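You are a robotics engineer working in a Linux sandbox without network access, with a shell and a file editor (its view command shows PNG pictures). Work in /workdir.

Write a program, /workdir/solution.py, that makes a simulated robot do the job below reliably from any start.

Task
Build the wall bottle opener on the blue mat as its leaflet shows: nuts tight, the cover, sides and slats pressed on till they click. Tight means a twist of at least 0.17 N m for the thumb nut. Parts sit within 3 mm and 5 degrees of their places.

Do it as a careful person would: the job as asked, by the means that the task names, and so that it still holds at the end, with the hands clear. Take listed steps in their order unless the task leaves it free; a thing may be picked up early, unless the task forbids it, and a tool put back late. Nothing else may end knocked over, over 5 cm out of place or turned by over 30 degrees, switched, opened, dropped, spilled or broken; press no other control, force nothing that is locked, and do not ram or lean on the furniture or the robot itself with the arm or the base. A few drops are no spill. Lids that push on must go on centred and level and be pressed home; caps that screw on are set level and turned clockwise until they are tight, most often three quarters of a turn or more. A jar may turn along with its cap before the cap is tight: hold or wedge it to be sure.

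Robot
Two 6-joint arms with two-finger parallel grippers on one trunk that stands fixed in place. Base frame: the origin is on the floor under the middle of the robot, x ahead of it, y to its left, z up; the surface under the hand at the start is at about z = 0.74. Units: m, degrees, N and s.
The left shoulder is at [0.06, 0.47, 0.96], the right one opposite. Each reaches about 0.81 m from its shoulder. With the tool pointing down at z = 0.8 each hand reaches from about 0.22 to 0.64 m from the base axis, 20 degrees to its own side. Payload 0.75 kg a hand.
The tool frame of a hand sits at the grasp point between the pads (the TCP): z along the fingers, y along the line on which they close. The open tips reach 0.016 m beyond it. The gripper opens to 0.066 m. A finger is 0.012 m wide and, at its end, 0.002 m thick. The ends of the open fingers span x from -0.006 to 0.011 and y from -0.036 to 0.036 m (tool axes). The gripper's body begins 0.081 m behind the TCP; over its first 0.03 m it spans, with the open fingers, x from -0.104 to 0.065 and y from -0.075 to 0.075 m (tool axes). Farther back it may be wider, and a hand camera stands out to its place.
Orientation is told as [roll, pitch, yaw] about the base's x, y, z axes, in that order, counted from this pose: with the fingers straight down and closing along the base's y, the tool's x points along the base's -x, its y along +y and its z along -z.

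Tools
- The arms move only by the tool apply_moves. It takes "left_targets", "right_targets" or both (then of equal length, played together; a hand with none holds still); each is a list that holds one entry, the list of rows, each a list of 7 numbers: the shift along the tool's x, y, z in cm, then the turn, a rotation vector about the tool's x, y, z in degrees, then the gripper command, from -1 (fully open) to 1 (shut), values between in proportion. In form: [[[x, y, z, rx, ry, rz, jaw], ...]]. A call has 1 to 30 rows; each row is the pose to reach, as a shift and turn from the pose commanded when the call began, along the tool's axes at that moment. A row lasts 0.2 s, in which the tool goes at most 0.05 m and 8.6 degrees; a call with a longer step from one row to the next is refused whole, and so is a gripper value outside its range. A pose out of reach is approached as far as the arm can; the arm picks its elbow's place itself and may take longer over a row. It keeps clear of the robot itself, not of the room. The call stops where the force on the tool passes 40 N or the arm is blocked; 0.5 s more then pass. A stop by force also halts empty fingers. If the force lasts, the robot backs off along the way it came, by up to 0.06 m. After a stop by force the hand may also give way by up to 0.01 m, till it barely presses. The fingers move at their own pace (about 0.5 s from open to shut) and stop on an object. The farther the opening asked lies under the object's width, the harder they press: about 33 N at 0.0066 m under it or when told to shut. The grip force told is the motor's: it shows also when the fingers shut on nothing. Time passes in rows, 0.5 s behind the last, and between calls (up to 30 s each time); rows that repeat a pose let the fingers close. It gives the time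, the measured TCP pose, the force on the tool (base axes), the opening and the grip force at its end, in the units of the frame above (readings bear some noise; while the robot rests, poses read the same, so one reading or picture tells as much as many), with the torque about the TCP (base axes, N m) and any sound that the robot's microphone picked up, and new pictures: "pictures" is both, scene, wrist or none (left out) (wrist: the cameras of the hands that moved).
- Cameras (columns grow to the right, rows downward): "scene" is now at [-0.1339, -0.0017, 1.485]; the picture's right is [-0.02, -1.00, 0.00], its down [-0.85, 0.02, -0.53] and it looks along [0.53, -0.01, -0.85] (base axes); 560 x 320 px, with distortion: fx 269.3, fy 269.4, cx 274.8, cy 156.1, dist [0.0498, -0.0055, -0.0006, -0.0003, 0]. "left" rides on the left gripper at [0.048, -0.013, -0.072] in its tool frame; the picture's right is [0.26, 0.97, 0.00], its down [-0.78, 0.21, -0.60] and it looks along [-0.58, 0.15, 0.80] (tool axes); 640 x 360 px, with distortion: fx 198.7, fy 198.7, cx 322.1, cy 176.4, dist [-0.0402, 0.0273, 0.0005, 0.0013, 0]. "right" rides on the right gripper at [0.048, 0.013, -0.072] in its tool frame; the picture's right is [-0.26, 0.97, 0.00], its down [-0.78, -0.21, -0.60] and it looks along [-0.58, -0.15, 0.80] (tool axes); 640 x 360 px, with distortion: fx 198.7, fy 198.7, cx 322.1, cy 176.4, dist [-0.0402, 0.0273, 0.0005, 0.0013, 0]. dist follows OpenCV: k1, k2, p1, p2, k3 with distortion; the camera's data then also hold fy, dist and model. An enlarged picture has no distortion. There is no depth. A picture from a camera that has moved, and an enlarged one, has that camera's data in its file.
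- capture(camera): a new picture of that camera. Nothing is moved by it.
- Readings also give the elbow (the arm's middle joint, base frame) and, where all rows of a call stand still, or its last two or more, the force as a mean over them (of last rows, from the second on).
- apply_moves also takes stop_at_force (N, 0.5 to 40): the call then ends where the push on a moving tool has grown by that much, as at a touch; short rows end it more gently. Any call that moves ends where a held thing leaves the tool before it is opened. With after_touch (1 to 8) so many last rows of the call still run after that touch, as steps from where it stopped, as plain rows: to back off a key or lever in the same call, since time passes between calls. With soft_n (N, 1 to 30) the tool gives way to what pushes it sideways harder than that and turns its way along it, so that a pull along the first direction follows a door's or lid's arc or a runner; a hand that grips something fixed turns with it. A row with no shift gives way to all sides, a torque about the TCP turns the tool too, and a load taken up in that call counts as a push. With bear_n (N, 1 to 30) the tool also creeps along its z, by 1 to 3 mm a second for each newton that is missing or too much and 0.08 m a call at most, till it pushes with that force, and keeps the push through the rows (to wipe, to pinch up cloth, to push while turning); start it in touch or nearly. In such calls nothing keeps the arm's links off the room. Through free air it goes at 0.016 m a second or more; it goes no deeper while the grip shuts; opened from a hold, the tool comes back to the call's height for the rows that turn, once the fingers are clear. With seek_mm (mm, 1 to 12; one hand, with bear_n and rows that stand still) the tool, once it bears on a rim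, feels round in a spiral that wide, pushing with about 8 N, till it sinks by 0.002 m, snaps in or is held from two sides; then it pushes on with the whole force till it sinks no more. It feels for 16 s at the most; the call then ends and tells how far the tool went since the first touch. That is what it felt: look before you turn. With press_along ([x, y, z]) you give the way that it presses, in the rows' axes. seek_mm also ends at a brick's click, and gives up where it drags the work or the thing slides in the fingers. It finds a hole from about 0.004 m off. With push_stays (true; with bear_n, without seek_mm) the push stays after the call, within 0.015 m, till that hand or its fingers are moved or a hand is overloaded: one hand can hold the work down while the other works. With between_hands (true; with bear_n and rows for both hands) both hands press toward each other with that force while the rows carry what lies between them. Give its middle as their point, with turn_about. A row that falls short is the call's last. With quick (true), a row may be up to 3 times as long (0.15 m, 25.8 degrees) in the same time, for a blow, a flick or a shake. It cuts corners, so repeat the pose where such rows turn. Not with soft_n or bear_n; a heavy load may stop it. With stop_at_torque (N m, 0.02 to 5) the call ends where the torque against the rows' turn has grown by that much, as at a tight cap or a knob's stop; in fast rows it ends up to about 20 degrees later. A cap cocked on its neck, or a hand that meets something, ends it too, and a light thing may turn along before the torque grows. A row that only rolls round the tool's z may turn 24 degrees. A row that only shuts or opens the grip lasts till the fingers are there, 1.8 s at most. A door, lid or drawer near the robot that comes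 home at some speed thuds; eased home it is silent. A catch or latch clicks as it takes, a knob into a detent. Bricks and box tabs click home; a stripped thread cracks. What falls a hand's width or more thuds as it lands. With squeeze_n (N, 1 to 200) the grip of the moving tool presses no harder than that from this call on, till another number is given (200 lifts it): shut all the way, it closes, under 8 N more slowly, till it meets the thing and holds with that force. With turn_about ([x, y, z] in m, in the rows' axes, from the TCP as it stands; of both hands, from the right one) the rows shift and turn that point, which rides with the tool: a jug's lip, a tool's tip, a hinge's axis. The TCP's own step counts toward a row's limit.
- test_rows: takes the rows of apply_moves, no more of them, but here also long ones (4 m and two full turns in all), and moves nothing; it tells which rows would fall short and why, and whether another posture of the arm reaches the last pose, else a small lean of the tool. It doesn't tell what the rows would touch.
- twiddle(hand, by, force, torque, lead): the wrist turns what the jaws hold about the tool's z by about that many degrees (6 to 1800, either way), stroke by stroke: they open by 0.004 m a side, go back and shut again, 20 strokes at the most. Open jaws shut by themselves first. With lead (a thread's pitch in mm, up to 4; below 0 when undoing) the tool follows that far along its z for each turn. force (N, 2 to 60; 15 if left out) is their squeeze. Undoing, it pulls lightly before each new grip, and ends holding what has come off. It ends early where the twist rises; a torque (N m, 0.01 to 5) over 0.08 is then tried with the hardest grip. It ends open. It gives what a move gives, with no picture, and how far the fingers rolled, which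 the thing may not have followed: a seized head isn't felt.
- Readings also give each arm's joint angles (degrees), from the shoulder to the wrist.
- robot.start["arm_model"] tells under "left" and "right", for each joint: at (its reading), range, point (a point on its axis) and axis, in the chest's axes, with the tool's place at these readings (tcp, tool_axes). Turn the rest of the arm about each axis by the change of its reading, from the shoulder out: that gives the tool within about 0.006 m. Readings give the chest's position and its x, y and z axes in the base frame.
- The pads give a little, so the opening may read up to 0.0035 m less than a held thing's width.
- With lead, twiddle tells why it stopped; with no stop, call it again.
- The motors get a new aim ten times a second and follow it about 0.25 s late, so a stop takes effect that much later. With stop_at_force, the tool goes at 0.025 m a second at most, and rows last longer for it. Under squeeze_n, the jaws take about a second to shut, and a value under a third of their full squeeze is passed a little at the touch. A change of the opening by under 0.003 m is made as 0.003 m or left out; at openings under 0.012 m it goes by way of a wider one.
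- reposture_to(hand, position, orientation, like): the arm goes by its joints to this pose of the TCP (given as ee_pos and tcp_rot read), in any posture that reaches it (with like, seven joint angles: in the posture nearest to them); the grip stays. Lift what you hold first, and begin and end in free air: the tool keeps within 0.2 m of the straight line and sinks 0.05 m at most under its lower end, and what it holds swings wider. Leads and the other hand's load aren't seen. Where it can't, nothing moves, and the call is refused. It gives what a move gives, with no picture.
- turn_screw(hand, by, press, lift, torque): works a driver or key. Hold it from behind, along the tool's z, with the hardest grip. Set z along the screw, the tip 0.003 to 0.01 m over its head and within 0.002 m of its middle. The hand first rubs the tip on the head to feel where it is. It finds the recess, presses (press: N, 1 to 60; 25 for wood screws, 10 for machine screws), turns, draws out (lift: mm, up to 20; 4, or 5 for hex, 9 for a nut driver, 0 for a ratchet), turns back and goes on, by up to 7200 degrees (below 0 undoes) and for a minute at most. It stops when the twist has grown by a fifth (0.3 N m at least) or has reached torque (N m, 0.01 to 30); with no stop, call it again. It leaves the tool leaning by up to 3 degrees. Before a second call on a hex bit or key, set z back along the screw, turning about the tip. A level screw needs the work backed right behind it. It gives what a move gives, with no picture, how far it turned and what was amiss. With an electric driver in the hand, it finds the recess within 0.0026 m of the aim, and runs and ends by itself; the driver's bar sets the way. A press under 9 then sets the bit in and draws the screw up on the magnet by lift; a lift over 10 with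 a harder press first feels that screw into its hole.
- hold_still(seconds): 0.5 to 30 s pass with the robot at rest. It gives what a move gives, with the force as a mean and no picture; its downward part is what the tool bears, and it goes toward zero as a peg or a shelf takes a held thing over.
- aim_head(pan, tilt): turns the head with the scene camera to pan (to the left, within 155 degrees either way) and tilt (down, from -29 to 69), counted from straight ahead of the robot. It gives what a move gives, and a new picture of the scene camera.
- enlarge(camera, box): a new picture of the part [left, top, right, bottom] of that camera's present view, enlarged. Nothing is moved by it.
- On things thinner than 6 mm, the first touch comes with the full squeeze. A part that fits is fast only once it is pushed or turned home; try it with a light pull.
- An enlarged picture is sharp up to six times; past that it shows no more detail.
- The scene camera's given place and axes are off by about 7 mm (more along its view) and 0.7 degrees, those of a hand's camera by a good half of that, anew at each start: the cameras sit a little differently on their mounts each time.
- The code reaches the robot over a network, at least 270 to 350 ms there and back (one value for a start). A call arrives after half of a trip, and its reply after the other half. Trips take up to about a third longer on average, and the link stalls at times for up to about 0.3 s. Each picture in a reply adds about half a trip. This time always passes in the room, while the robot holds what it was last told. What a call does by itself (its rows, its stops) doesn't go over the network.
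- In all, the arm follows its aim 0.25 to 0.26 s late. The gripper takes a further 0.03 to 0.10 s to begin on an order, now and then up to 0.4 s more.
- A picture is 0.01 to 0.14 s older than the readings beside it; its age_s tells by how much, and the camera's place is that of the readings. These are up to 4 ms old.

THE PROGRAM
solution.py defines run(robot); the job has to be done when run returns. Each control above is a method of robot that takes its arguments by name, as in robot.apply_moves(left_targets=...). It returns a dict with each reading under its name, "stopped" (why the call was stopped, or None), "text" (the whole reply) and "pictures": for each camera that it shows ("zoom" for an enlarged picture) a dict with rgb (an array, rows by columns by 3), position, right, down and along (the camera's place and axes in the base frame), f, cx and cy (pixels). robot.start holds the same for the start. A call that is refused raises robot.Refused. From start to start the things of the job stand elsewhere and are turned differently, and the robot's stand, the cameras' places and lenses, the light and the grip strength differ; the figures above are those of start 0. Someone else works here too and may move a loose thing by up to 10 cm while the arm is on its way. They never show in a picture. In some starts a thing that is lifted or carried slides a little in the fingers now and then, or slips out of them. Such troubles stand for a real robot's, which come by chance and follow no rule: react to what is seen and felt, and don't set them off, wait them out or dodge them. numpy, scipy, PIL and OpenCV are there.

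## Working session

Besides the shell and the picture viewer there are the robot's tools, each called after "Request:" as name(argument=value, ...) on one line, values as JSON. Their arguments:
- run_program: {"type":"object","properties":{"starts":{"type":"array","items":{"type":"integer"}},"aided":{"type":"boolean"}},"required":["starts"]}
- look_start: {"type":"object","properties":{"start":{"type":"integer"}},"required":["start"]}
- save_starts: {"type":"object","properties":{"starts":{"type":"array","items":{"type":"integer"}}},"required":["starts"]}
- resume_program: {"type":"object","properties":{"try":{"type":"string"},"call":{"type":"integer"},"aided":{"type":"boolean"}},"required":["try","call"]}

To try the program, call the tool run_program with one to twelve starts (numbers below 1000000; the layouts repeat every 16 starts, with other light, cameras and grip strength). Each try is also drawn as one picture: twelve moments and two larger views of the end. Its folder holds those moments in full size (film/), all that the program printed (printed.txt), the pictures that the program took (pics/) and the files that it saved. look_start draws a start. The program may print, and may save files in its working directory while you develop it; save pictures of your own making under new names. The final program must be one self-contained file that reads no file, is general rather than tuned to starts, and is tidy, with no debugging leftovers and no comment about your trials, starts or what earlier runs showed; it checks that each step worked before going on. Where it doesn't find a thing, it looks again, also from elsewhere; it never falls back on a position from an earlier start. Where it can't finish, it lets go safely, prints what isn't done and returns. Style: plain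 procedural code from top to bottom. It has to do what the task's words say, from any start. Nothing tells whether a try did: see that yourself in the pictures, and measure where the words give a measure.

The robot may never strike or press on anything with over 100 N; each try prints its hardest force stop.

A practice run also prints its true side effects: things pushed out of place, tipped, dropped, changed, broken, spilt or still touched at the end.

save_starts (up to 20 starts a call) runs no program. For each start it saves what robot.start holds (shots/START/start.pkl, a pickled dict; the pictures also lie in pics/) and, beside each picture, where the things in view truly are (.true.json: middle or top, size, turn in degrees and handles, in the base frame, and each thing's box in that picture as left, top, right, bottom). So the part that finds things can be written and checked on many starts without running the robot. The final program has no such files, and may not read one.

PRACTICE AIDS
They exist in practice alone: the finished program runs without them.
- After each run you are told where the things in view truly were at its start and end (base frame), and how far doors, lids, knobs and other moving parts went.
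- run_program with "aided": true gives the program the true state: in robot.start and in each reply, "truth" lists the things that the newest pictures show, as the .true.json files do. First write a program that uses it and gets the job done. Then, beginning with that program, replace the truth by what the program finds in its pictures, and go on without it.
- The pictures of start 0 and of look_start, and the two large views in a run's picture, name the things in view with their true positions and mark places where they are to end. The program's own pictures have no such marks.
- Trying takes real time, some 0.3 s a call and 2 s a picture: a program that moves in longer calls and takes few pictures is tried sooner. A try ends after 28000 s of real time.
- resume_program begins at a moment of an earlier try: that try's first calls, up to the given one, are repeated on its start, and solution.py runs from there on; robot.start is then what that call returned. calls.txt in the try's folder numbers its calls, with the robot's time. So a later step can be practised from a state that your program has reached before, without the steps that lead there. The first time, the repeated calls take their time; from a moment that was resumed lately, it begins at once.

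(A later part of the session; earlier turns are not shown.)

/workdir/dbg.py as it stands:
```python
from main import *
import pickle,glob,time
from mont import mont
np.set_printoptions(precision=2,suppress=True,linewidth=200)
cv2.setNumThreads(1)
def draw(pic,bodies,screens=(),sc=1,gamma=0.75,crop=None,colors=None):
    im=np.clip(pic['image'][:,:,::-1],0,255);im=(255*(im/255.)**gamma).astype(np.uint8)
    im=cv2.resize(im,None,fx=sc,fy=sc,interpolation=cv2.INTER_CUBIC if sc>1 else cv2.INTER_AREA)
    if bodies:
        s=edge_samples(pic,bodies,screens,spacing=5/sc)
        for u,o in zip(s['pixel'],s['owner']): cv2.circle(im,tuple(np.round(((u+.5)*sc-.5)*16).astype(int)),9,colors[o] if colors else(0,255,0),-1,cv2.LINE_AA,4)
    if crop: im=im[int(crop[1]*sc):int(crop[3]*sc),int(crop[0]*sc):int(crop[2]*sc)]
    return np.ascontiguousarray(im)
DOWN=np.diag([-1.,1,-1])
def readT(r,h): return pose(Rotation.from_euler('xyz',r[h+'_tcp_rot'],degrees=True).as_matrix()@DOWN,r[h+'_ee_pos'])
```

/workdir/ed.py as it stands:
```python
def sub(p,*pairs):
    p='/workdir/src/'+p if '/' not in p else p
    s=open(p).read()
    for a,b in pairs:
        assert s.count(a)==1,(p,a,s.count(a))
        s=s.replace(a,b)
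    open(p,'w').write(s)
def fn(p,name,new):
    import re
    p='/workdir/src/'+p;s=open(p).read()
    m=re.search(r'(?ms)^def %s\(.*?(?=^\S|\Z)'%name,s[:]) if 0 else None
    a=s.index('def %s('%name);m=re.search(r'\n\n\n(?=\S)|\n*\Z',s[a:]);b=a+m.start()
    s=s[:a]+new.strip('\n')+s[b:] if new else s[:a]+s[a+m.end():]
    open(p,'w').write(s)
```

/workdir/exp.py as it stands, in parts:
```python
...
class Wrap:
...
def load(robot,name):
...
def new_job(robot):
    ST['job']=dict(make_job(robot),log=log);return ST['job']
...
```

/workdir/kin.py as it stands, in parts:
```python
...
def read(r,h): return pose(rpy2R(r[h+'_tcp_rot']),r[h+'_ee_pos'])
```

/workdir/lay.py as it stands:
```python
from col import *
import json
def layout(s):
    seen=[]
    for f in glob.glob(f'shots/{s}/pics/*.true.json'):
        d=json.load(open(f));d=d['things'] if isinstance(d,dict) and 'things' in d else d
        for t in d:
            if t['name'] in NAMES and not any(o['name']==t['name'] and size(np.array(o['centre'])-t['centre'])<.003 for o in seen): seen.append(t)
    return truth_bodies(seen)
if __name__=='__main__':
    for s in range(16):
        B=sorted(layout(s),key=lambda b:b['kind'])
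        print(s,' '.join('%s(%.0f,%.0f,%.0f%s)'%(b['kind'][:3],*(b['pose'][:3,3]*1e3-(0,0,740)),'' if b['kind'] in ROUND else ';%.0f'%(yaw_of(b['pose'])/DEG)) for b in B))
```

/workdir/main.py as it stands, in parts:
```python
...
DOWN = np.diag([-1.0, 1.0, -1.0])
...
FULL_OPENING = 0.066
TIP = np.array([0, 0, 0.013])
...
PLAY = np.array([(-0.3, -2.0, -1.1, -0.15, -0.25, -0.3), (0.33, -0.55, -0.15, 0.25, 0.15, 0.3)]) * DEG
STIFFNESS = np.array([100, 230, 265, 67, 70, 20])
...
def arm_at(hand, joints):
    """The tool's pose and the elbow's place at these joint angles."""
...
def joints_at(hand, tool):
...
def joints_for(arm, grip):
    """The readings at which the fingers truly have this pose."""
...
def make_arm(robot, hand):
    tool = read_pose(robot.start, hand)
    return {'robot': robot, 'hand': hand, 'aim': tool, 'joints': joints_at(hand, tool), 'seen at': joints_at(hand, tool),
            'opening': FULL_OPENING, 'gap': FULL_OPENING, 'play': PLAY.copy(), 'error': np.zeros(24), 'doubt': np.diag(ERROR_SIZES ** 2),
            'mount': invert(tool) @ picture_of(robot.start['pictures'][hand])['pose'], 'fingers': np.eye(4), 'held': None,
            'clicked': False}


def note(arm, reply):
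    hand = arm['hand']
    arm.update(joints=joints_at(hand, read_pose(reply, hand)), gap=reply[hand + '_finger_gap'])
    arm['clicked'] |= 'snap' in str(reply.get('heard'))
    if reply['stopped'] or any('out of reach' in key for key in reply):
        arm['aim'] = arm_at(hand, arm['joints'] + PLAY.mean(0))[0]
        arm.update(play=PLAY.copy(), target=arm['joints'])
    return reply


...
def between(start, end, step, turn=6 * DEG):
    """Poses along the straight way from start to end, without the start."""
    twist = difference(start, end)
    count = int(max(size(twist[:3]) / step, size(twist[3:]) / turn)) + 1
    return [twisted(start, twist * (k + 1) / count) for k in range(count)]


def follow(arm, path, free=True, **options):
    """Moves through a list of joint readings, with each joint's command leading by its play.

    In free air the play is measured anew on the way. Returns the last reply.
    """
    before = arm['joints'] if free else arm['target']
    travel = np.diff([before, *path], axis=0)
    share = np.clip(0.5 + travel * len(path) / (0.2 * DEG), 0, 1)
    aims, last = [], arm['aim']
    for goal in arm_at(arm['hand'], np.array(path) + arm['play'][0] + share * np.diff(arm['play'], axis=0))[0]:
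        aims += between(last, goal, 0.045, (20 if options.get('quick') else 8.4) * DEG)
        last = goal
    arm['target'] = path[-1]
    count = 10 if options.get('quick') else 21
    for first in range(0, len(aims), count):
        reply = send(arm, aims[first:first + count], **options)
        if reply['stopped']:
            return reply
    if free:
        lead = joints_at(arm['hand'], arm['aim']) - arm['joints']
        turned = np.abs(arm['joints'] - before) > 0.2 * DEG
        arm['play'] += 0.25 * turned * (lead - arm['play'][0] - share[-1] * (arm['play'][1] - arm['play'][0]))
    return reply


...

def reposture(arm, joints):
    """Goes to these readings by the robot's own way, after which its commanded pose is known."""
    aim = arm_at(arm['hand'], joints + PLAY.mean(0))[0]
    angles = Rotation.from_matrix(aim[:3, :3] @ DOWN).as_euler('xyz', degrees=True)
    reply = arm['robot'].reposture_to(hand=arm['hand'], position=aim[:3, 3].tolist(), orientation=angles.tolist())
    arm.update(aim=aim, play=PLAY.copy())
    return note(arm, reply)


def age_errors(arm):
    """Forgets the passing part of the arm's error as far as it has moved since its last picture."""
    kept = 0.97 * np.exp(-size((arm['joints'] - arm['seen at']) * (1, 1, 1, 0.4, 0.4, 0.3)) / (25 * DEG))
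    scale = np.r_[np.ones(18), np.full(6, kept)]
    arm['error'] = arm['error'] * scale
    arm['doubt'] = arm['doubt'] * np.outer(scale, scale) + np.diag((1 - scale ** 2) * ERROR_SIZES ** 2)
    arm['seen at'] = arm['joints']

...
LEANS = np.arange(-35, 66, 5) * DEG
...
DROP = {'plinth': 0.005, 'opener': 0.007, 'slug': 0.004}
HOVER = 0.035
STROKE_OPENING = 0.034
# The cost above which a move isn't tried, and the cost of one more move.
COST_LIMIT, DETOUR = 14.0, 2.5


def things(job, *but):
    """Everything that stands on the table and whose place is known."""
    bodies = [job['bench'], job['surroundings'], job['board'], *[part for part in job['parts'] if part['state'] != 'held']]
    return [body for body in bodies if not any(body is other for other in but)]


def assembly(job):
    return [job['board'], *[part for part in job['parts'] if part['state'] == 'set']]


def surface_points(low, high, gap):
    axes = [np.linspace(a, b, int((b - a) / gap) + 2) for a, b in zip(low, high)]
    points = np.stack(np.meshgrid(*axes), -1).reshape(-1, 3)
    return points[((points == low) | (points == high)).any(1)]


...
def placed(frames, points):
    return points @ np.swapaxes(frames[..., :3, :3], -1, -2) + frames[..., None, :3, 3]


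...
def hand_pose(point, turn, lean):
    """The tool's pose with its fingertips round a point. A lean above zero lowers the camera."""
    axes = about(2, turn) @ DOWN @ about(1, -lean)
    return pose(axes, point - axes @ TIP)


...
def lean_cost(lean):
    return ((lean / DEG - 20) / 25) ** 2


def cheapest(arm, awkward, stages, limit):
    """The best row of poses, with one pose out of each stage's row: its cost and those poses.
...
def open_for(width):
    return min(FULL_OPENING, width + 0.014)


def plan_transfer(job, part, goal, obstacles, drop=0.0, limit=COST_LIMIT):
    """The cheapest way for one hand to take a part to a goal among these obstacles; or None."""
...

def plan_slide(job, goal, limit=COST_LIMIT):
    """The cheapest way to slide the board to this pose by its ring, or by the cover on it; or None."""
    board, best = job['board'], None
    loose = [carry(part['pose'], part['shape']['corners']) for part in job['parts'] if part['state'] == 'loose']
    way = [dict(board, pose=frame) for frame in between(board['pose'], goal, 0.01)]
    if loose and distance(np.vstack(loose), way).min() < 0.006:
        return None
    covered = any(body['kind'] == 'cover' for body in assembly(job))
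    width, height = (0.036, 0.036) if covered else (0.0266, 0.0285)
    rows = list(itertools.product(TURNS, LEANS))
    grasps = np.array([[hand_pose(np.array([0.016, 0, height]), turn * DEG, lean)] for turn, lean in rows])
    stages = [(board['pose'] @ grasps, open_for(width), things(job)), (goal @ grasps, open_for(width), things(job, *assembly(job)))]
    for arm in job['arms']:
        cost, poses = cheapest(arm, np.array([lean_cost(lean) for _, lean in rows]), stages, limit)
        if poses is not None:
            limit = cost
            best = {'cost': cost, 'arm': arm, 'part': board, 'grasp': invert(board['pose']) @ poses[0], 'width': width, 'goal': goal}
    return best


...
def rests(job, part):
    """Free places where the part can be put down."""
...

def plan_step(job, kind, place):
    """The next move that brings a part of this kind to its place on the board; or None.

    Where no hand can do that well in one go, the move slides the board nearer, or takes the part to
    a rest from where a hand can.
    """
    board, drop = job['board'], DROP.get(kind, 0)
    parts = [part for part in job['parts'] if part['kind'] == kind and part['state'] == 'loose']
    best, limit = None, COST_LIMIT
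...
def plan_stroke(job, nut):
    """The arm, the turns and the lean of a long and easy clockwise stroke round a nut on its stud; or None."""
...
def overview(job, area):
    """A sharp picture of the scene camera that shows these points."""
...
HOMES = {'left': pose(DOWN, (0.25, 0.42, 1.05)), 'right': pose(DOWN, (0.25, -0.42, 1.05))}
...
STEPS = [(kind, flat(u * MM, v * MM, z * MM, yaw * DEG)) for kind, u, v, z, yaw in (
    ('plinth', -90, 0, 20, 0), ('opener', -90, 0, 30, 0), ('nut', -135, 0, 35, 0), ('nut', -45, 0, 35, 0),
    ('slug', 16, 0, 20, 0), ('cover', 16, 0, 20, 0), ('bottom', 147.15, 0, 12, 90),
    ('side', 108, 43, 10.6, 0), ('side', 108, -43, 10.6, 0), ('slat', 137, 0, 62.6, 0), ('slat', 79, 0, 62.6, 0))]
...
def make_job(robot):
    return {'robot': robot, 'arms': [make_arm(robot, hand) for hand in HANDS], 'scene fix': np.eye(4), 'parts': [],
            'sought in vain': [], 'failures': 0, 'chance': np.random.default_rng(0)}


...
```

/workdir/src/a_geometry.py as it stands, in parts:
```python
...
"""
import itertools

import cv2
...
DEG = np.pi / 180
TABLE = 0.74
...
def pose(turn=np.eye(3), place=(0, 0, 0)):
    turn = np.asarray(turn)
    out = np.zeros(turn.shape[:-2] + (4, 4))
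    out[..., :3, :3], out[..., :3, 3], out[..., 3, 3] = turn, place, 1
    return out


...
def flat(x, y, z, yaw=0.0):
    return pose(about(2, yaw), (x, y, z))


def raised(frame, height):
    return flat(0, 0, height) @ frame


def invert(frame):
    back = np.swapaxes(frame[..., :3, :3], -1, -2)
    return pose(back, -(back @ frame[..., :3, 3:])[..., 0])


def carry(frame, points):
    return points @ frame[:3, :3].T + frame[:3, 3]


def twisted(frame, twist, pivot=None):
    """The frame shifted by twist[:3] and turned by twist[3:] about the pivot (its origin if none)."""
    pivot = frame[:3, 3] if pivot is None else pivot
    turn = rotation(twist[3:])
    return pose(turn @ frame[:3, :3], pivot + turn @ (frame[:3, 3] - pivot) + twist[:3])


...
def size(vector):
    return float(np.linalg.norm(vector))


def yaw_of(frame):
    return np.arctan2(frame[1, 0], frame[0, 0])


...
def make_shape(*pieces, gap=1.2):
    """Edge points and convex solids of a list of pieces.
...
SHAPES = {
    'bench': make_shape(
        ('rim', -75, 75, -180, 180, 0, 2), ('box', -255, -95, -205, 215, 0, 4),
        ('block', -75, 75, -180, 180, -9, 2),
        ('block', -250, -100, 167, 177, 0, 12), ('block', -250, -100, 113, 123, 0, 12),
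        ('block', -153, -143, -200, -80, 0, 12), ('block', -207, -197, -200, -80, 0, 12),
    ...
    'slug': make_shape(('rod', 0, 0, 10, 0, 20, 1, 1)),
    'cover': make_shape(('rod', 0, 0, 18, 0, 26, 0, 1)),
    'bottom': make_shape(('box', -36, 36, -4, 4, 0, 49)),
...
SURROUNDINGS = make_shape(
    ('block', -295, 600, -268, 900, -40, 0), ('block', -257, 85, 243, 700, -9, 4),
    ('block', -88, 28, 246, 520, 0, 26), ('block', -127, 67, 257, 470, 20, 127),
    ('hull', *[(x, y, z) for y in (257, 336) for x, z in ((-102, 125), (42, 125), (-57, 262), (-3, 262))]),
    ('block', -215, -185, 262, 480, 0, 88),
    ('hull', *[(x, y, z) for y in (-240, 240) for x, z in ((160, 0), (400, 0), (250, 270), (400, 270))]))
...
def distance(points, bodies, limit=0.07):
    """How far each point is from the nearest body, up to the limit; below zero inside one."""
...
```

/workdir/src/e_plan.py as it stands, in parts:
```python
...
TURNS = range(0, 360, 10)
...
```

```bash
cd /workdir; for d in runs/002_start1 runs/003_start10 runs/004_start0 runs/005_start0 pics; do echo $d; ls $d $d/pics 2>/dev/null | head -30 | tr '\n' ' '; echo; done; cat mont.py
```

```text
runs/002_start1
runs/002_start1: pics  runs/002_start1/pics: 000_left.json 000_left.png 000_right.json 000_right.png 000_scene.json 000_scene.png 
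runs/003_start10
runs/003_start10: calls.txt film film.png pics printed.txt solution.py  runs/003_start10/pics: 000_left.json 000_left.png 000_right.json 000_right.png 000_scene.json 000_scene.png 001_scene.json 001_scene.png 002_zoom.json 002_zoom.png 003_zoom.json 003_zoom.png 004_zoom.json 004_zoom.png 005_zoom.json 005_zoom.png 006_zoom.json 006_zoom.png 007_zoom.json 007_zoom.png 008_zoom.json 
runs/004_start0
runs/004_start0: calls.txt film film.png pics printed.txt solution.py  runs/004_start0/pics: 000_left.json 000_left.png 000_right.json 000_right.png 000_scene.json 000_scene.png 091_right.json 091_right.png 091_scene.json 091_scene.png 092_zoom.json 092_zoom.png 
runs/005_start0
runs/005_start0: calls.txt film film.png log.pkl pics printed.txt solution.py  runs/005_start0/pics: 000_left.json 000_left.png 000_right.json 000_right.png 000_scene.json 000_scene.png 003_scene.json 003_scene.png 004_zoom.json 004_zoom.png 005_zoom.json 005_zoom.png 006_zoom.json 006_zoom.png 007_zoom.json 007_zoom.png 008_zoom.json 008_zoom.png 009_right.json 009_right.png 
pics
pics: 
import sys,cv2,numpy as np
def mont(files,out,cols=2,scale=1.0,gamma=1.0):
    ims=[]
    for f in files:
        im=cv2.imread(f) if isinstance(f,str) else f
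        if scale!=1: im=cv2.resize(im,None,fx=scale,fy=scale,interpolation=cv2.INTER_CUBIC if scale>1 else cv2.INTER_AREA)
        if gamma!=1: im=(255*(im/255.)**gamma).astype(np.uint8)
        if isinstance(f,str): cv2.putText(im,f.split('/')[-1][:-4],(4,14),0,0.45,(0,255,0),1)
        ims.append(im)
    h=max(i.shape[0] for i in ims);w=max(i.shape[1] for i in ims)
    rows=(len(ims)+cols-1)//cols
    M=np.zeros((rows*h,cols*w,3),np.uint8)
    for k,i in enumerate(ims):
        M[k//cols*h:k//cols*h+i.shape[0],k%cols*w:k%cols*w+i.shape[1]]=i
    cv2.imwrite(out,M)
if __name__=='__main__':
    mont(sys.argv[5:],sys.argv[1],int(sys.argv[2]),float(sys.argv[3]),float(sys.argv[4]))
```

```bash
cd /workdir; cat > solution.py <<'E'
import sys; sys.path.insert(0,'/workdir')
from exp import *
def run(robot):
    job=new_job(Wrap(robot))
    for arm in job['arms']: reposture(arm, joints_at(arm['hand'], HOMES[arm['hand']]))
    robot.aim_head(pan=2,tilt=35)
    p=overview(job,np.array([(.70,-.2,.75),(.70,.28,.75),(.8,-.2,1.02),(.8,.28,1.02)]))
    cv2.imwrite('leaf.png',p['image'][...,::-1])
E
```

```text
(no output)
```

Request:
run_program(starts=[0])

```text
start 0: the program ran to its end; ended at 6 s after 5 calls; force stops 0; side effects: none; picture: runs/028_start0/film.png
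truly, at the start (base frame, m): back board middle [0.535, 0.04, 0.766], turned -90.0 degrees; pale plinth middle [0.32, 0.185, 0.757], turned -90.0 degrees; cast opener middle [0.394, 0.184, 0.762], turned -89.0 degrees; crate bottom middle [0.413, 0.04, 0.771], turned -90.0 degrees; magnet slug middle [0.259, 0.128, 0.75], turned -24.0 degrees; thumb nut middle [0.631, 0.213, 0.75], turned -102.0 degrees; crate side middle [0.313, 0.04, 0.777], turned -90.0 degrees; crate slat middle [0.358, -0.044, 0.757], turned -86.0 degrees; thumb nut middle [0.525, 0.255, 0.75], turned -102.0 degrees; crate side middle [0.363, 0.04, 0.777], turned -90.0 degrees; crate slat middle [0.36, -0.14, 0.757], turned -90.0 degrees; magnet cover middle [0.601, -0.193, 0.753], turned 38.0 degrees; end panel middle [0.505, 0.305, 0.874], turned 0.0 degrees; end panel middle [0.505, 0.368, 0.874], turned 0.0 degrees; long divider middle [0.335, 0.408, 0.786], turned -90.0 degrees; short divider middle [0.505, 0.433, 0.781], turned 0.0 degrees
truly, at the end (base frame, m): back board middle [0.535, 0.04, 0.766], turned -90.0 degrees; pale plinth middle [0.32, 0.185, 0.757], turned -90.0 degrees; cast opener middle [0.394, 0.184, 0.762], turned -89.0 degrees; crate bottom middle [0.413, 0.04, 0.771], turned -90.0 degrees; magnet slug middle [0.259, 0.128, 0.75], turned -24.0 degrees; thumb nut middle [0.631, 0.213, 0.75], turned -102.0 degrees; crate side middle [0.313, 0.04, 0.777], turned -90.0 degrees; crate slat middle [0.358, -0.044, 0.757], turned -86.0 degrees; thumb nut middle [0.525, 0.255, 0.75], turned -102.0 degrees; crate side middle [0.363, 0.04, 0.777], turned -90.0 degrees; crate slat middle [0.36, -0.14, 0.757], turned -90.0 degrees; magnet cover middle [0.601, -0.193,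 0.753], turned 38.0 degrees; long divider middle [0.335, 0.408, 0.786], turned -90.0 degrees; end panel middle [0.505, 0.368, 0.874], turned 0.0 degrees; end panel middle [0.505, 0.305, 0.874], turned 0.0 degrees; short divider middle [0.505, 0.433, 0.781], turned 0.0 degrees
[ WARN:0@8.404] global loadsave.cpp:1063 imwrite_ Unsupported depth image for selected encoder is fallbacked to CV_8U.
```

View /workdir/runs/028_start0/leaf.png

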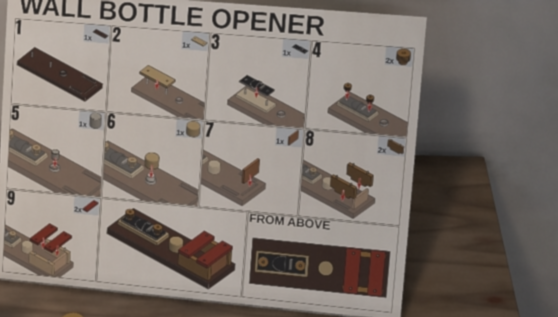

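```bash
cd /workdir; cat t_tw.py; for s in 0 1 2 3 5 6; do echo start $s; grep -E "stroke|torque" runs/027_start$s/log.txt | awk '{ if ($2=="stroke") printf "%s:%s%s(%.1f) ", $3, substr($4,1,1), substr($5,1,1), $6*1000; else printf "[row%s] ", $7 }' | sed 's/ 1:/\n 1:/g' | sed -E 's/([0-9]+:TF\([2-9]\.[0-9]\) )+//'; echo; done; grep -A14 "^#215 " runs/027_start0/replies.txt | cut -c1-700
```

```text
import re,sys,json
from main import *
np.set_printoptions(precision=2,suppress=True,linewidth=200)
def parse(f):
    out=[]
    for blk in re.split(r'(?m)^#(?=\d+ )',open(f).read())[1:]:
        d={'n':int(blk.split()[0]),'call':blk.split('\n')[0]}
        for l in blk.split('\n')[1:]:
            if ': ' in l:
                k,v=l.split(': ',1)
                try:d[k]=json.loads(v)
                except: d[k]=v
        out.append(d)
    return out
if __name__=='__main__':
  h=sys.argv[4] if len(sys.argv)>4 else 'left';row=[]
  for d in parse(sys.argv[1]+'/replies.txt'):
    if int(sys.argv[2])<=d['n']<=int(sys.argv[3]) and h+'_moment' in d:
        T=read_pose(d,h);t=np.dot(d[h+'_moment'],T[:3,2])
        if d[h+'_finger_force']>10:row.append('%.2f'%t);tip=carry(T,TIP);g=d[h+'_finger_gap']
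        elif row:print(d['n'],' '.join(row),np.round(tip*1e3,1),g,'lean %.0f'%np.degrees(np.arccos(-T[2,2])));row=[]
start 0
9:TF(1.7) 10:TF(1.7) 11:TF(1.7) 12:TF(0.4) 13:TF(0.4) 14:TF(0.4) [row13] 15:TT(-0.5) [row3] 16:TT(-0.6)
 15:TF(1.1) 16:TF(1.1) 17:TF(1.1) 18:TF(0.1) [row6] 19:TT(-0.2) 20:TF(-0.2) [row3] 21:TT(0.0) [row3] 22:TT(-0.2) 
start 1
12:TF(0.9) 13:TF(0.9) 14:TF(0.9) 15:TF(0.0) [row4] 16:TT(0.1) [row3] 17:TT(-0.0)
 9:TF(1.8) 10:TF(1.8) 11:TF(1.8) 12:TF(0.5) 13:TF(0.5) 14:TF(0.5) [row14] 15:TT(-0.4) [row3] 16:TT(-0.5) 
start 2
18:TF(1.8) 19:TF(1.8) 20:TF(1.8) 21:TF(1.1) 22:TF(1.1) 23:TF(1.1) 24:TF(0.3) 25:TF(0.3) 26:TF(0.3) [row8] 27:TT(0.4) [row3] 28:TT(-0.0) 
start 3
9:TF(1.6) 10:TF(1.6) 11:TF(1.6) 12:TF(0.4) 13:TF(0.4) 14:TF(0.4) [row12] 15:TT(-0.7) 16:TF(-0.7) 17:TF(-0.7) 18:TF(-0.7) 19:TF(-0.7) 20:TF(-0.7) 21:TF(-0.6) [row2] 22:TT(-0.6) 23:TF(-0.6) [row3] 24:TT(-0.7) 25:TF(-0.7) [row3]
 1:TT(-0.7) [row3] 2:TT(-0.7) 
start 5
12:TF(0.6) 13:TF(0.6) 14:TF(0.6) [row12] 15:TT(-0.3) [row5] 16:TT(-0.4)
 12:TF(0.8) 13:TF(0.8) 14:TF(0.8) [row18] 15:TT(-0.2) 16:TF(-0.2) 17:TF(-0.2) [row3] 18:TT(-0.1) 19:TF(-0.1) [row3] 20:TT(-0.1) [row3] 21:TT(-0.1) 
start 6
9:TF(1.6) 10:TF(1.6) 11:TF(1.6) 12:TF(0.6) 13:TF(0.6) 14:TF(0.6) [row14] 15:TT(-0.4) [row3] 16:TT(-0.3)
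 12:TF(1.9) 13:TF(1.9) 14:TF(1.9) 15:TF(0.9) 16:TF(0.9) 17:TF(0.9) 18:TF(-0.0) 19:TF(-0.0) [row3] 20:TT(0.0) 21:TF(0.0) [row4] 22:TT(0.0) 23:TF(0.0) [row4] 24:TT(0.1) 25:TF(0.1) [row4] 26:TT(0.0) [row4] 27:TT(0.0) 
#215 apply_moves {'stop_at_torque': 0.22}
clock: 403.5
left_ee_pos: [0.5147, 0.177, 0.8059]
left_tcp_rot: [0.8, -9.5, -28.0]
left_wrist_force: [-2.3, 1.8, -0.8]
left_moment: [-0.04, -0.02, -0.16]
left_finger_gap: 0.0224
left_finger_force: 33.0
left_joint angles: [33.4, 41.7, 0.0, 76.5, -2.1, 52.5, 6.6]
left_elbow: [0.264, 0.3362, 1.1451]
right_ee_pos: [0.2466, -0.4218, 1.0539]
right_tcp_rot: [0.3, -1.2, -0.5]
right_wrist_force: [-0.2, -0.5, -0.9]
right_moment: [-0.02, -0.02, -0.02]
right_finger_gap: 0.014
```

```bash
cd /workdir; cp -r src src_027; cat > build.py <<'E'
import glob,sys
text=''.join(open(f).read() for f in sorted(glob.glob('/workdir/src/[a-z]_*.py'))).rstrip()+'\n'
open('/workdir/main.py','w').write(text)
clean=''.join(l for l in text.splitlines(True) if "job['log']" not in l and "job['debug']" not in l)
open('/workdir/final.py','w').write(clean)
E
cat > /tmp/e1.py <<'E'
from ed import *
# ---- arms
sub('d_arms.py',("""            'clicked': False}""","""            'clicked': False, 'adrift': False, 'angles': robot.start[hand + '_joint angles']}"""),
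("""gap=reply[hand + '_finger_gap'])""","""gap=reply[hand + '_finger_gap'], angles=reply[hand + '_joint angles'])"""),
("""        arm.update(play=PLAY.copy(), target=arm['joints'])""","""        arm.update(target=arm['joints'], adrift=True)"""),
("""    before = arm['joints'] if free else arm['target']
""","""    if free and arm['adrift']:
        regain_aim(arm)
    before = arm['joints'] if free else arm['target']
"""))
fn('d_arms.py','bear','''
def bear(arm, goal, force, rows=4, pull=(0, 0)):
    """Leads the fingers to this pose while they push down on what they touch, and pull it along the table."""
    joints = joints_for(arm, goal)
    tips = placed(arm_at(arm['hand'], joints + 1e-5 * np.eye(7, 6))[0], TIP[None])[:, 0]
    target = joints + (tips[:6] - tips[6]) / 1e-5 @ (*pull, -force) / STIFFNESS
    return follow(arm, np.linspace(arm['target'], target, rows + 1)[1:], free=False)
''')
fn('d_arms.py','reposture','''
def reposture(arm, joints):
    """Goes to these readings by the robot's own way, after which its commanded pose is known."""
    aim = arm_at(arm['hand'], joints + arm['play'].mean(0))[0]
    angles = Rotation.from_matrix(aim[:3, :3] @ DOWN).as_euler('xyz', degrees=True)
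    reply = arm['robot'].reposture_to(hand=arm['hand'], position=aim[:3, 3].tolist(), orientation=angles.tolist(),
                                      like=list(arm['angles']))
    arm.update(aim=aim, target=joints, adrift=False)
    return note(arm, reply)


def regain_aim(arm):
    """Sets the commanded pose, which a stop leaves unknown, to where the arm stands. If refused, it stays unknown."""
    with contextlib.suppress(arm['robot'].Refused):
        reposture(arm, arm['joints'])
''')
sub('a_geometry.py',("import itertools\n","import contextlib\nimport itertools\n"),
("""    'cover': make_shape(('rod', 0, 0, 18, 0, 26, 0, 1)),""","""    'cover': make_shape(('rod', 0, 0, 18, 0, 26, 0, 1), ('hole', 0, 0, 13.6, 0, -1)),"""))

# ---- planning
fn('e_plan.py','plan_slide','''
def handles(job):
    """Where the fingers can hold the board, and how wide it is there: by the wall of an empty groove, or by the plinth."""
    built = assembly(job)
    taken = [np.sign(body['place'][1, 3]) for body in built if body['kind'] == 'side']
    walls = [((0.108, 0.0526 * side, 0.0175), WALL) for side in (-1, 1) if side not in taken]
    return walls + [((-0.1, 0, 0.028), 0.052) for body in built if body['kind'] == 'plinth']


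def dragged(job, point, shift):
    """The board's pose after one of its points was dragged along the table by this shift."""
    frame, step = job['board']['pose'], np.r_[shift[:2], 0] / 4
    for _ in range(4):
        lever = frame[:3, :3] @ (point[0], point[1], 0)
        turn = np.cross(lever, step) / (FRICTION_RADIUS ** 2 + lever @ lever)
        frame = twisted(frame, np.r_[step, turn], frame[:3, 3] + lever)
    return frame


def with_board_at(job, frame):
    """The job as it will be with the board at this pose."""
    change, built = frame @ invert(job['board']['pose']), [id(body) for body in assembly(job)]
    parts = [dict(part, pose=change @ part['pose']) if id(part) in built else part for part in job['parts']]
    return dict(job, board=dict(job['board'], pose=frame), parts=parts)


def has_room(job, goal):
    """Whether the board can slide to this pose: on the mat for the most part, and clear of the tray and the loose parts."""
    board = job['board']
    corners = carry(invert(job['bench']['pose']) @ goal, board['shape']['corners'][:8])
    loose = [carry(part['pose'], surface_points(*part['shape']['solids'][0][1:], 0.01)) for part in job['parts'] if part['state'] == 'loose']
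    way = [dict(board, pose=frame) for frame in between(board['pose'], goal, 0.01)]
    return (np.abs(corners[:, :2]) < (0.091, 0.232)).all() and not (loose and distance(np.vstack(loose), way).min() < 0.004)


def plan_slide(job, handle, goal, limit=COST_LIMIT):
    """The cheapest way to drag the board to this pose by a handle; or None."""
    (point, width), board, best = handle, job['board'], None
    rows = list(itertools.product((0, np.pi), LEANS))
    grasps = np.array([[hand_pose(np.array(point), turn, lean)] for turn, lean in rows])
    checked = raised(grasps, 0.01 * (width == WALL))
    stages = [(frame @ checked, open_for(width), things(with_board_at(job, frame))) for frame in (board['pose'], goal)]
    for arm in job['arms']:
        cost, poses = cheapest(arm, np.array([lean_cost(lean) for _, lean in rows]), stages, limit)
        if poses is not None:
            grasp, limit = invert(board['pose']) @ raised(poses[0], -0.01 * (width == WALL)), cost
            best = {'move': 'slide', 'cost': cost, 'arm': arm, 'part': board, 'grasp': grasp, 'width': width, 'goal': goal}
    return best


def plan_centring(job):
    """The slide that brings the board nearest to lying straight on the mat's middle; None if none helps much."""
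    board, corners = job['board'], job['board']['shape']['corners'][:8]
    across = invert(job['bench']['pose']) @ board['pose']
    centred = job['bench']['pose'] @ flat(0, 0, 0.002, np.sign(across[1, 0]) * np.pi / 2)

    def astray(frame):
        return np.sqrt(((carry(frame, corners) - carry(centred, corners)) ** 2).sum(1).mean())
    best, least = None, astray(board['pose']) - 0.004
    for handle, share in itertools.product(handles(job), (1, 0.5)):
        point = np.array(handle[0])
        goal = dragged(job, point, share * (carry(centred, point) - carry(board['pose'], point)))
        plan = astray(goal) < least and has_room(job, goal) and plan_slide(job, handle, goal, COST_LIMIT / 2)
        if plan:
            best, least = plan, astray(goal)
    return best
''')
fn('e_plan.py','on_mat','')
fn('e_plan.py','plan_step','''
def plan_fit(job, kind, place, limit):
    """The next move that brings a part of this kind to its place: straight there, or first to a rest
    from where a hand can do that better. None if there is none within the limit."""
    goal, drop, best = job['board']['pose'] @ place, DROP.get(kind, 0), None
    parts = [part for part in job['parts'] if part['kind'] == kind and part['state'] == 'loose']
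    for part in parts:
        plan = plan_transfer(job, part, goal, things(job, part), drop, limit)
        if plan is not None:
            best, limit = dict(plan, move='fit'), plan['cost']
    for part in parts:
        without = dict(job, parts=[other for other in job['parts'] if other is not part])
        for rest in rests(job, part) if limit > DETOUR else []:
            then = plan_transfer(without, dict(part, pose=rest), goal, things(without), drop, limit - DETOUR)
            plan = then and plan_transfer(job, part, rest, things(without), 0, 2 * (limit - DETOUR - then['cost']))
            if plan is not None:
                limit = DETOUR + then['cost'] + plan['cost'] / 2
                best = dict(plan, move='rest', cost=limit)
    return best


def plan_step(job, kind, place):
    """The next move toward this step; or None. Where the place is hard to reach, it slides the board."""
    best = plan_fit(job, kind, place, COST_LIMIT)
    limit = COST_LIMIT if best is None else best['cost']
    shifts = itertools.product((-0.03, -0.02, -0.01, 0, 0.02), (0, -0.02, 0.02, -0.04, 0.04, -0.06, 0.06))
    for shift, handle in itertools.product(sorted(shifts, key=size)[1:], handles(job)):
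        extra, goal = 1.6 * DETOUR + size(shift) / 0.03, dragged(job, handle[0], np.array(shift))
        plan = limit > extra and has_room(job, goal) and plan_slide(job, handle, goal, 4 * (limit - extra))
        then = plan and plan_fit(with_board_at(job, goal), kind, place, limit - extra - plan['cost'] / 4)
        if then:
            best, limit = plan, extra + then['cost'] + plan['cost'] / 4
    return best
''')
sub('e_plan.py',("""    return min(FULL_OPENING, width + 0.014)""","""    return min(FULL_OPENING, width + (0.0056 if width == WALL else 0.014))"""),
("""STROKE_OPENING = 0.034
""","""STROKE_OPENING = 0.034
# The thickness of the wall beside a groove, and how far from the board's middle the mat's friction acts.
WALL, FRICTION_RADIUS = 0.0067, 0.15
"""))
E
PYTHONPATH=. python3 /tmp/e1.py; python3 build.py
cat > t_pl2.py <<'E'
from lay import *
import main,sys,time
class R: start=pickle.load(open('shots/0/start.pkl','rb'))
def mk(s):
    B=layout(s);board=[b for b in B if b['kind']=='board'][0];c=[b for b in B if b['kind']=='bottom'][0]['pose']
    M=flat(c[0,3]+.122,c[1,3],TABLE)
    if sum(b['kind']=='nut' for b in B)<2:B.append({'kind':'nut','shape':SHAPES['nut'],'pose':flat(.501,.043,TABLE)})
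    return dict(make_job(R),board=board,bench={'kind':'bench','shape':SHAPES['bench'],'pose':M},surroundings={'kind':'s','shape':SURROUNDINGS,'pose':M},parts=[dict(b,state='loose') for b in B if b is not board])
def slide(job,pl):
    job.update(with_board_at(job,pl['goal']));d=invert(job['bench']['pose'])@pl['goal']
    return '[%s%s%.0f>%.0f,%.0f,%.0f]'%(pl['arm']['hand'][0],'W' if pl['width']<.01 else 'P',pl['cost'],*d[:2,3]*1e3,(yaw_of(d)/DEG+180)%180-90)
def centre(job):
    o=''
    for i in range(4):
        pl=plan_centring(job)
        if pl is None:break
        o+=slide(job,pl)
    return o
def through(job):
    out=[];S=list(STEPS)
    if job['board']['pose'][0,1]<0:S[7],S[8]=S[8],S[7]
    for n,(k,place) in enumerate(S):
        o=centre(job) if n==8 else ''
        for i in range(5):
            pl=plan_step(job,k,place)
            if pl is None:o+='---';p=[p for p in job['parts'] if p['kind']==k and p['state']=='loose'][0];p.update(pose=job['board']['pose']@place,state='set',place=place);break
            if pl['move']=='slide':o+=slide(job,pl);continue
            p=pl['part'];p['pose']=pl['goal']
            if pl['move']=='rest':o+='R';continue
            p.update(state='set',place=place);o+='%s%.0f'%(pl['arm']['hand'][0],pl['cost'])
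            if k=='nut':a=plan_stroke(job,p);o+='~-' if a is None else '~%d'%((len(a[1])-1)//4)
            break
        out.append(o)
    return ' '.join(out)+centre(job)
if __name__=='__main__':
  for s in map(int,sys.argv[1:]):
    t=time.time();print(s,through(mk(s)),'%.0fs'%(time.time()-t),flush=True)
E
export OMP_NUM_THREADS=1 OPENBLAS_NUM_THREADS=1; (timeout 550 python3 t_pl2.py 0 2 5 7 10 13 15 14 > /tmp/a.txt 2>&1 &) ; timeout 550 python3 t_pl2.py 1 3 4 6 8 9 11 12; sleep 5; cat /tmp/a.txt
```

```text
1 l1 l1 l1~5 l3~5 l2 Rl1 l3 l5 l1 l3 l1 7s
3 l1 l1 l1~5 l3~4 r3 r2 r0 r3 r0 r1 r1 4s
4 --- --- l1~2 Rl2~2 r2 r1 r0 r2 [rW2>3,-1,-2]r0 r1 r1 25s
6 l1 l1 l0~5 l4~4 l3 r2 r0 r3 r0 r1 r1 7s
8 l1 l1 l0~5 l2~5 Rl1 Rl1 l3 l5 l1 l2 l1 8s
9 l1 l2 l1~5 l4~4 Rl3 Rl2 r3 --- r3 r2 Rl5 18s
11 l1 l1 l1~5 l4~5 Rl1 Rl1 l3 l5 l1 l2 l1 14s
12 [rW2>2,-36,-4]r6 Rr6 l3~2 --- r1 r0 r0 r0 [rW2>12,-6,-6]r0 r0 r0 56s
0 l1 l1 l1~5 l3~4 l2 r2 r0 r3 r0 r1 r1 4s
2 l3 l4 l1~3 Rl1~3 r5 r4 r1 [rW3>-27,-42,-2]r3 [rW3>0,-0,-0]r1 r1 r2 12s
5 l1 l1 l1~5 l4~4 l1 Rl1 l8 [lP2>-14,60,3]l5 [lP2>0,0,0]l1 l6 l2 20s
7 l1 l1 l0~5 l1~4 Rl3 Rl2 r3 --- r3 r2 l5 14s
10 r8 [lW2>-14,31,5]l5 l4~4 Rl1~3 Rl1 Rl0 l2 l1 [lW2>7,4,4][rP5>-2,-0,1]l0 l1 Rl2 32s
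13 l1 l1 l1~5 l3~4 r3 r2 r0 r3 r0 r0 r1 5s
15 l2 l2 l2~5 l6~3 r3 r1 r0 r1 r0 r0 r0 10s
```

```bash
cd /workdir; cat /tmp/a.txt | tail -1; cat > t_map.py <<'E'
from t_pl2 import *
def pmap(s,n,poses):
    job=mk(s);S=list(STEPS)
    for k,place in S[:n]:
        p=[p for p in job['parts'] if p['kind']==k and p['state']=='loose'][0];p.update(pose=job['board']['pose']@place,state='set',place=place)
    k,place=S[n]
    for x,yaw in poses:
        row=[]
        for y in range(-60,61,20):
            g=job['bench']['pose']@flat(x*MM,y*MM,.002,(yaw-90)*DEG);pl=plan_fit(with_board_at(job,g),k,place,14)
            row.append(('%s%s%-2.0f'%('R'*(pl['move']=='rest'),pl['arm']['hand'][0],pl['cost']) if pl else '-').ljust(5)+('' if has_room(job,g) else 'x').ljust(2))
        print(x,yaw,'\t',' '.join(row),flush=True)
if __name__=='__main__':pmap(int(sys.argv[1]),int(sys.argv[2]),eval(sys.argv[3]))
E
export OMP_NUM_THREADS=1 OPENBLAS_NUM_THREADS=1; (python3 t_map.py 4 0 "[(-14,-3),(-30,0),(-15,-7),(0,-12),(-15,7),(0,0)]" > /tmp/b.txt &); python3 t_map.py 7 7 "[(-33,0),(-22,-4),(-22,4),(-14,-7),(-14,7),(0,-12),(0,12),(0,-18),(10,-18)]"; sleep 20; cat /tmp/b.txt
```

```text
15 l2 l2 l2~5 l6~3 r3 r1 r0 r1 r0 r0 r0 10s
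-33 0 	 r7      -       -       -       -       -       l7     
-22 -4 	 r4      r7      -       -       -       -       -      
-22 4 	 -       -       -       -       -       -       -      
-14 -7 	 r3      r5      -       -       -       -       -      
-14 7 	 -       -       -       -       -       -       -      
0 -12 	 r3   x  r4      r6      -       -       -       -    x 
0 12 	 -    x  -       -       -       -       -       -    x 
0 -18 	 r1   x  r2   x  r2   x  r3   x  r5   x  -    x  -    x 
10 -18 	 r2   x  r2   x  r3   x  r5   x  -    x  -    x  -    x 
-14 -3 	 -    x  -       -       -       -    x  -    x  -    x 
-30 0 	 l8   x  l6      l5      l3      l2   x  l2   x  l2   x 
-15 -7 	 -    x  -       -       -       -    x  -    x  -    x 
0 -12 	 -    x  -       -       -       -       -    x  -    x 
-15 7 	 l6   x  l5      l3      l2      l2   x  l2   x  l2   x 
```

```bash
cd /workdir; cat /tmp/a.txt | tail -1; pkill -f t_pl2; cat > /tmp/e2.py <<'E'
from ed import *
fn('e_plan.py','handles','''
def handles(job):
    """Where the fingers can hold the board as far as it is built."""
    kinds = [body['kind'] for body in assembly(job)]
    return [HANDLES[kind] for kind in ('plinth', 'bottom') if kind in kinds] or [HANDLES['inner stud'], HANDLES['outer stud']]
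''')
fn('e_plan.py','plan_slide','''
def plan_slide(job, handle, goal, limit=COST_LIMIT):
    """The cheapest way to drag the board to this pose by a handle; or None."""
    (point, turns, width), board, best = handle, job['board'], None
    rows = list(itertools.product(turns, LEANS))
    grasps = np.array([[hand_pose(np.array(point), turn * DEG, lean)] for turn, lean in rows])
    stages = [(frame @ grasps, open_for(width), things(with_board_at(job, frame))) for frame in (board['pose'], goal)]
    for arm in job['arms']:
        cost, poses = cheapest(arm, np.array([lean_cost(lean) for _, lean in rows]), stages, limit)
        if poses is not None:
            grasp, limit = invert(board['pose']) @ poses[0], cost
            best = {'move': 'slide', 'cost': cost, 'arm': arm, 'part': board, 'grasp': grasp, 'width': width, 'goal': goal}
    return best
''')
sub('e_plan.py',("width + (0.0056 if width == WALL else 0.014)","width + 0.014"),
("""# The thickness of the wall beside a groove, and how far from the board's middle the mat's friction acts.
WALL, FRICTION_RADIUS = 0.0067, 0.15
""","""# Grasps by which the board is dragged: a point on it, turns of the closing line and the width there.
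HANDLES = {'inner stud': ((-0.045, 0, 0.033), TURNS, 0.0056), 'outer stud': ((-0.135, 0, 0.033), TURNS, 0.0056),
           'plinth': ((-0.1, 0, 0.028), (0, 180), 0.052), 'bottom': ((0.147, 0, 0.033), (90, 270), 0.008)}
# How far from the board's middle the mat's friction acts.
FRICTION_RADIUS = 0.15
"""),("(-0.03, -0.02, -0.01, 0, 0.02)","(-0.04, -0.033, -0.026, -0.018, -0.01, 0)"))
E
PYTHONPATH=. python3 /tmp/e2.py; python3 build.py; sed -i "s/'W' if pl\['width'\]<.01 else 'P'/{56:'S',80:'B',520:'P'}[round(pl['width']*1e4)]/" t_pl2.py
export OMP_NUM_THREADS=1 OPENBLAS_NUM_THREADS=1; (timeout 400 python3 t_pl2.py 2 5 7 10 > /tmp/a.txt 2>&1 &) ; timeout 400 python3 t_pl2.py 4 9 12; sleep 5; cat /tmp/a.txt
```

```text
15 l2 l2 l2~5 l6~3 r3 r1 r0 r1 r0 r0 r0 10s
4 [lS1>-28,-3,2]l2 l3 l2~4 --- r2 r1 r0 r5 r0 r0 r1 22s
9 l1 l2 l1~5 l4~4 Rl3 Rl2 r3 [rB2>-18,-61,-6]r3 [rB2>1,-0,-0]r3 r2 Rl5 20s
12 [rS1>9,-53,1]r6 Rr5 l3~2 --- r1 r0 r0 r0 [rB0>3,-0,-1]r0 r0 r0 32s
2 l3 l4 l1~3 Rl1~3 r5 r4 r1 [rB1>-18,-41,-6]r2 [rB1>1,-0,-0]r1 r1 r2 12s
5 l1 l1 l1~5 l4~4 l1 Rl1 l8 [lP2>-19,60,4]l4 [lP2>0,0,0]l1 l6 l2 15s
7 l1 l1 l0~5 l1~4 Rl3 Rl2 r3 [rB2>-18,-61,-6]r3 [rB2>1,-0,-0]r3 r2 l4 15s
10 r8 Rr9 Rr1~4 l2~3 r4 Rl1 l0 l2 [rP6>-5,-0,3][lB0>1,0,1]l0 l1 Rl2 24s
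```

```bash
cd /workdir; cat > /tmp/t.py <<'E'
from t_pl2 import *
job=mk(4)
for p in job['parts']:
    if p['kind']=='nut':print((p['pose'][:2,3]-job['bench']['pose'][:2,3])*1e3)
for c in ((-14,-23,-3),(-28,-3,2),(-28,-23,2),(-28,-40,2),(-20,-20,4)):
  for n in (0,1):
    job=mk(4);job['board']['pose']=job['bench']['pose']@flat(c[0]*MM,c[1]*MM,.002,(c[2]-90)*DEG)
    for k,place in STEPS[:2]:
        p=[p for p in job['parts'] if p['kind']==k and p['state']=='loose'][0];p.update(pose=job['board']['pose']@place,state='set',place=place)
    nuts=[p for p in job['parts'] if p['kind']=='nut'];job['parts']=[p for p in job['parts'] if p is not nuts[1-n]]
    print(c,n,[(lambda pl:pl and (pl['move'],pl['arm']['hand'],round(pl['cost'],1),round(-np.arcsin(pl['grasp'][2, 0]) / DEG)))(plan_fit(job,'nut',STEPS[i][1],14)) for i in (2,3)])
E
OMP_NUM_THREADS=1 PYTHONPATH=. python3 /tmp/t.py; OMP_NUM_THREADS=1 python3 t_nut.py | cut -c1-420
```

```text
4 [ 76.  198.   -0.5]
   [20.  45.   3.   7.8  5.  13.6  6.9]
   [20.  40.   2.4  8.   2.3 17.1 15.6]
   [200.  -35.    1.    8.2  -0.5  15.4  11.1]
   [20.  35.   1.   8.2 -0.5 20.7 18. ]
   [200.  -40.    2.4   8.    2.3  11.9  -1.2]
   [20.  50.   3.   7.7  7.5 10.3 -1.8]
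[('end panel', [-30.0, 264.0, 134.0], [0.19, 0.012, 0.256]), ('long divider', [-200.0, 367.0, 46.0], [0.21, 0.006, 0.076]), ('end panel', [-30.0, 328.0, 134.0], [0.19, 0.012, 0.256]), ('short divider', [-30.0, 393.0, 41.0], [0.135, 0.006, 0.07])]
12 [121.  233.   -0.5]
   [200.  -60.    0.1  -6.5 -22.8  15.3  -0.3]
   [ 20.   60.    0.1  -4.8 -22.8  10.3  -2.5]
   [200.  -50.    1.7  -5.5 -23.8  17.1   2.5]
   [ 20.   50.    1.7  -5.8 -23.8  18.9  -0.9]
   [200.  -40.    0.9  -5.  -24.7  23.6   8.6]
   [ 20.   40.    0.9  -6.  -24.7  28.9  16.5]
[('end panel', [-30.0, 264.0, 134.0], [0.19, 0.012, 0.256]), ('end panel', [-30.0, 328.0, 134.0], [0.19, 0.012, 0.256]), ('long divider', [-200.0, 367.0, 46.0], [0.21, 0.006, 0.076]), ('short divider', [-30.0, 393.0, 41.0], [0.135, 0.006, 0.07])]
14 [145.  279.   -0.5]
   [300.   20.    1.5   4.8 -19.5  30.   30. ]
   [120.  -20.    1.5   4.8 -19.5  30.   30. ]
   [290.   30.    1.5   6.  -19.7  30.   30. ]
   [110.  -30.    1.5   6.  -19.7  30.   30. ]
   [300.   25.    4.6   1.3 -23.   30.   30. ]
   [120.  -25.    4.6   1.3 -23.   30.   30. ]
[('end panel', [-30.0, 264.0, 134.0], [0.19, 0.012, 0.256]), ('end panel', [-30.0, 328.0, 134.0], [0.19, 0.012, 0.256]), ('long divider', [-200.0, 367.0, 46.0], [0.21, 0.006, 0.076]), ('short divider', [-30.0, 393.0, 41.0], [0.135, 0.006, 0.07])]Traceback (most recent call last):
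  File "/tmp/t.py", line 1, in <module>
    from t_pl2 import *
  File "/workdir/t_pl2.py", line 1, in <module>
    from lay import *
  File "/workdir/lay.py", line 1, in <module>
    from col import *
  File "/workdir/col.py", line 1, in <module>
    from dbg import *
  File "/workdir/dbg.py", line 1, in <module>
    from main import *
  File "/workdir/main.py", line 10, in <module>
    import cv2
ModuleNotFoundError: No module named 'cv2'
```

```bash
cd /workdir; cp /tmp/t.py t_x.py; OMP_NUM_THREADS=1 python3 t_x.py
```

```text
[-65. 191.]
[ 76. 198.]
(-14, -23, -3) 0 [('fit', 'left', np.float64(1.0), 25), ('fit', 'left', np.float64(2.3), 35)]
(-14, -23, -3) 1 [('rest', 'left', np.float64(7.0), 40), ('rest', 'left', np.float64(8.3), 40)]
(-28, -3, 2) 0 [('fit', 'left', np.float64(2.5), 20), ('fit', 'left', np.float64(3.4), 25)]
(-28, -3, 2) 1 [('rest', 'left', np.float64(7.0), 40), ('rest', 'left', np.float64(7.6), 40)]
(-28, -23, 2) 0 [('fit', 'left', np.float64(0.9), 25), ('fit', 'left', np.float64(1.7), 35)]
(-28, -23, 2) 1 [('rest', 'left', np.float64(6.9), 40), ('rest', 'left', np.float64(7.7), 40)]
(-28, -40, 2) 0 [('fit', 'left', np.float64(0.9), 25), ('fit', 'left', np.float64(2.0), 35)]
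(-28, -40, 2) 1 [('rest', 'left', np.float64(6.0), 45), ('fit', 'left', np.float64(6.7), 45)]
(-20, -20, 4) 0 [('fit', 'left', np.float64(0.9), 25), ('fit', 'left', np.float64(1.8), 35)]
(-20, -20, 4) 1 [('rest', 'left', np.float64(6.9), 40), ('rest', 'left', np.float64(7.8), 40)]
```

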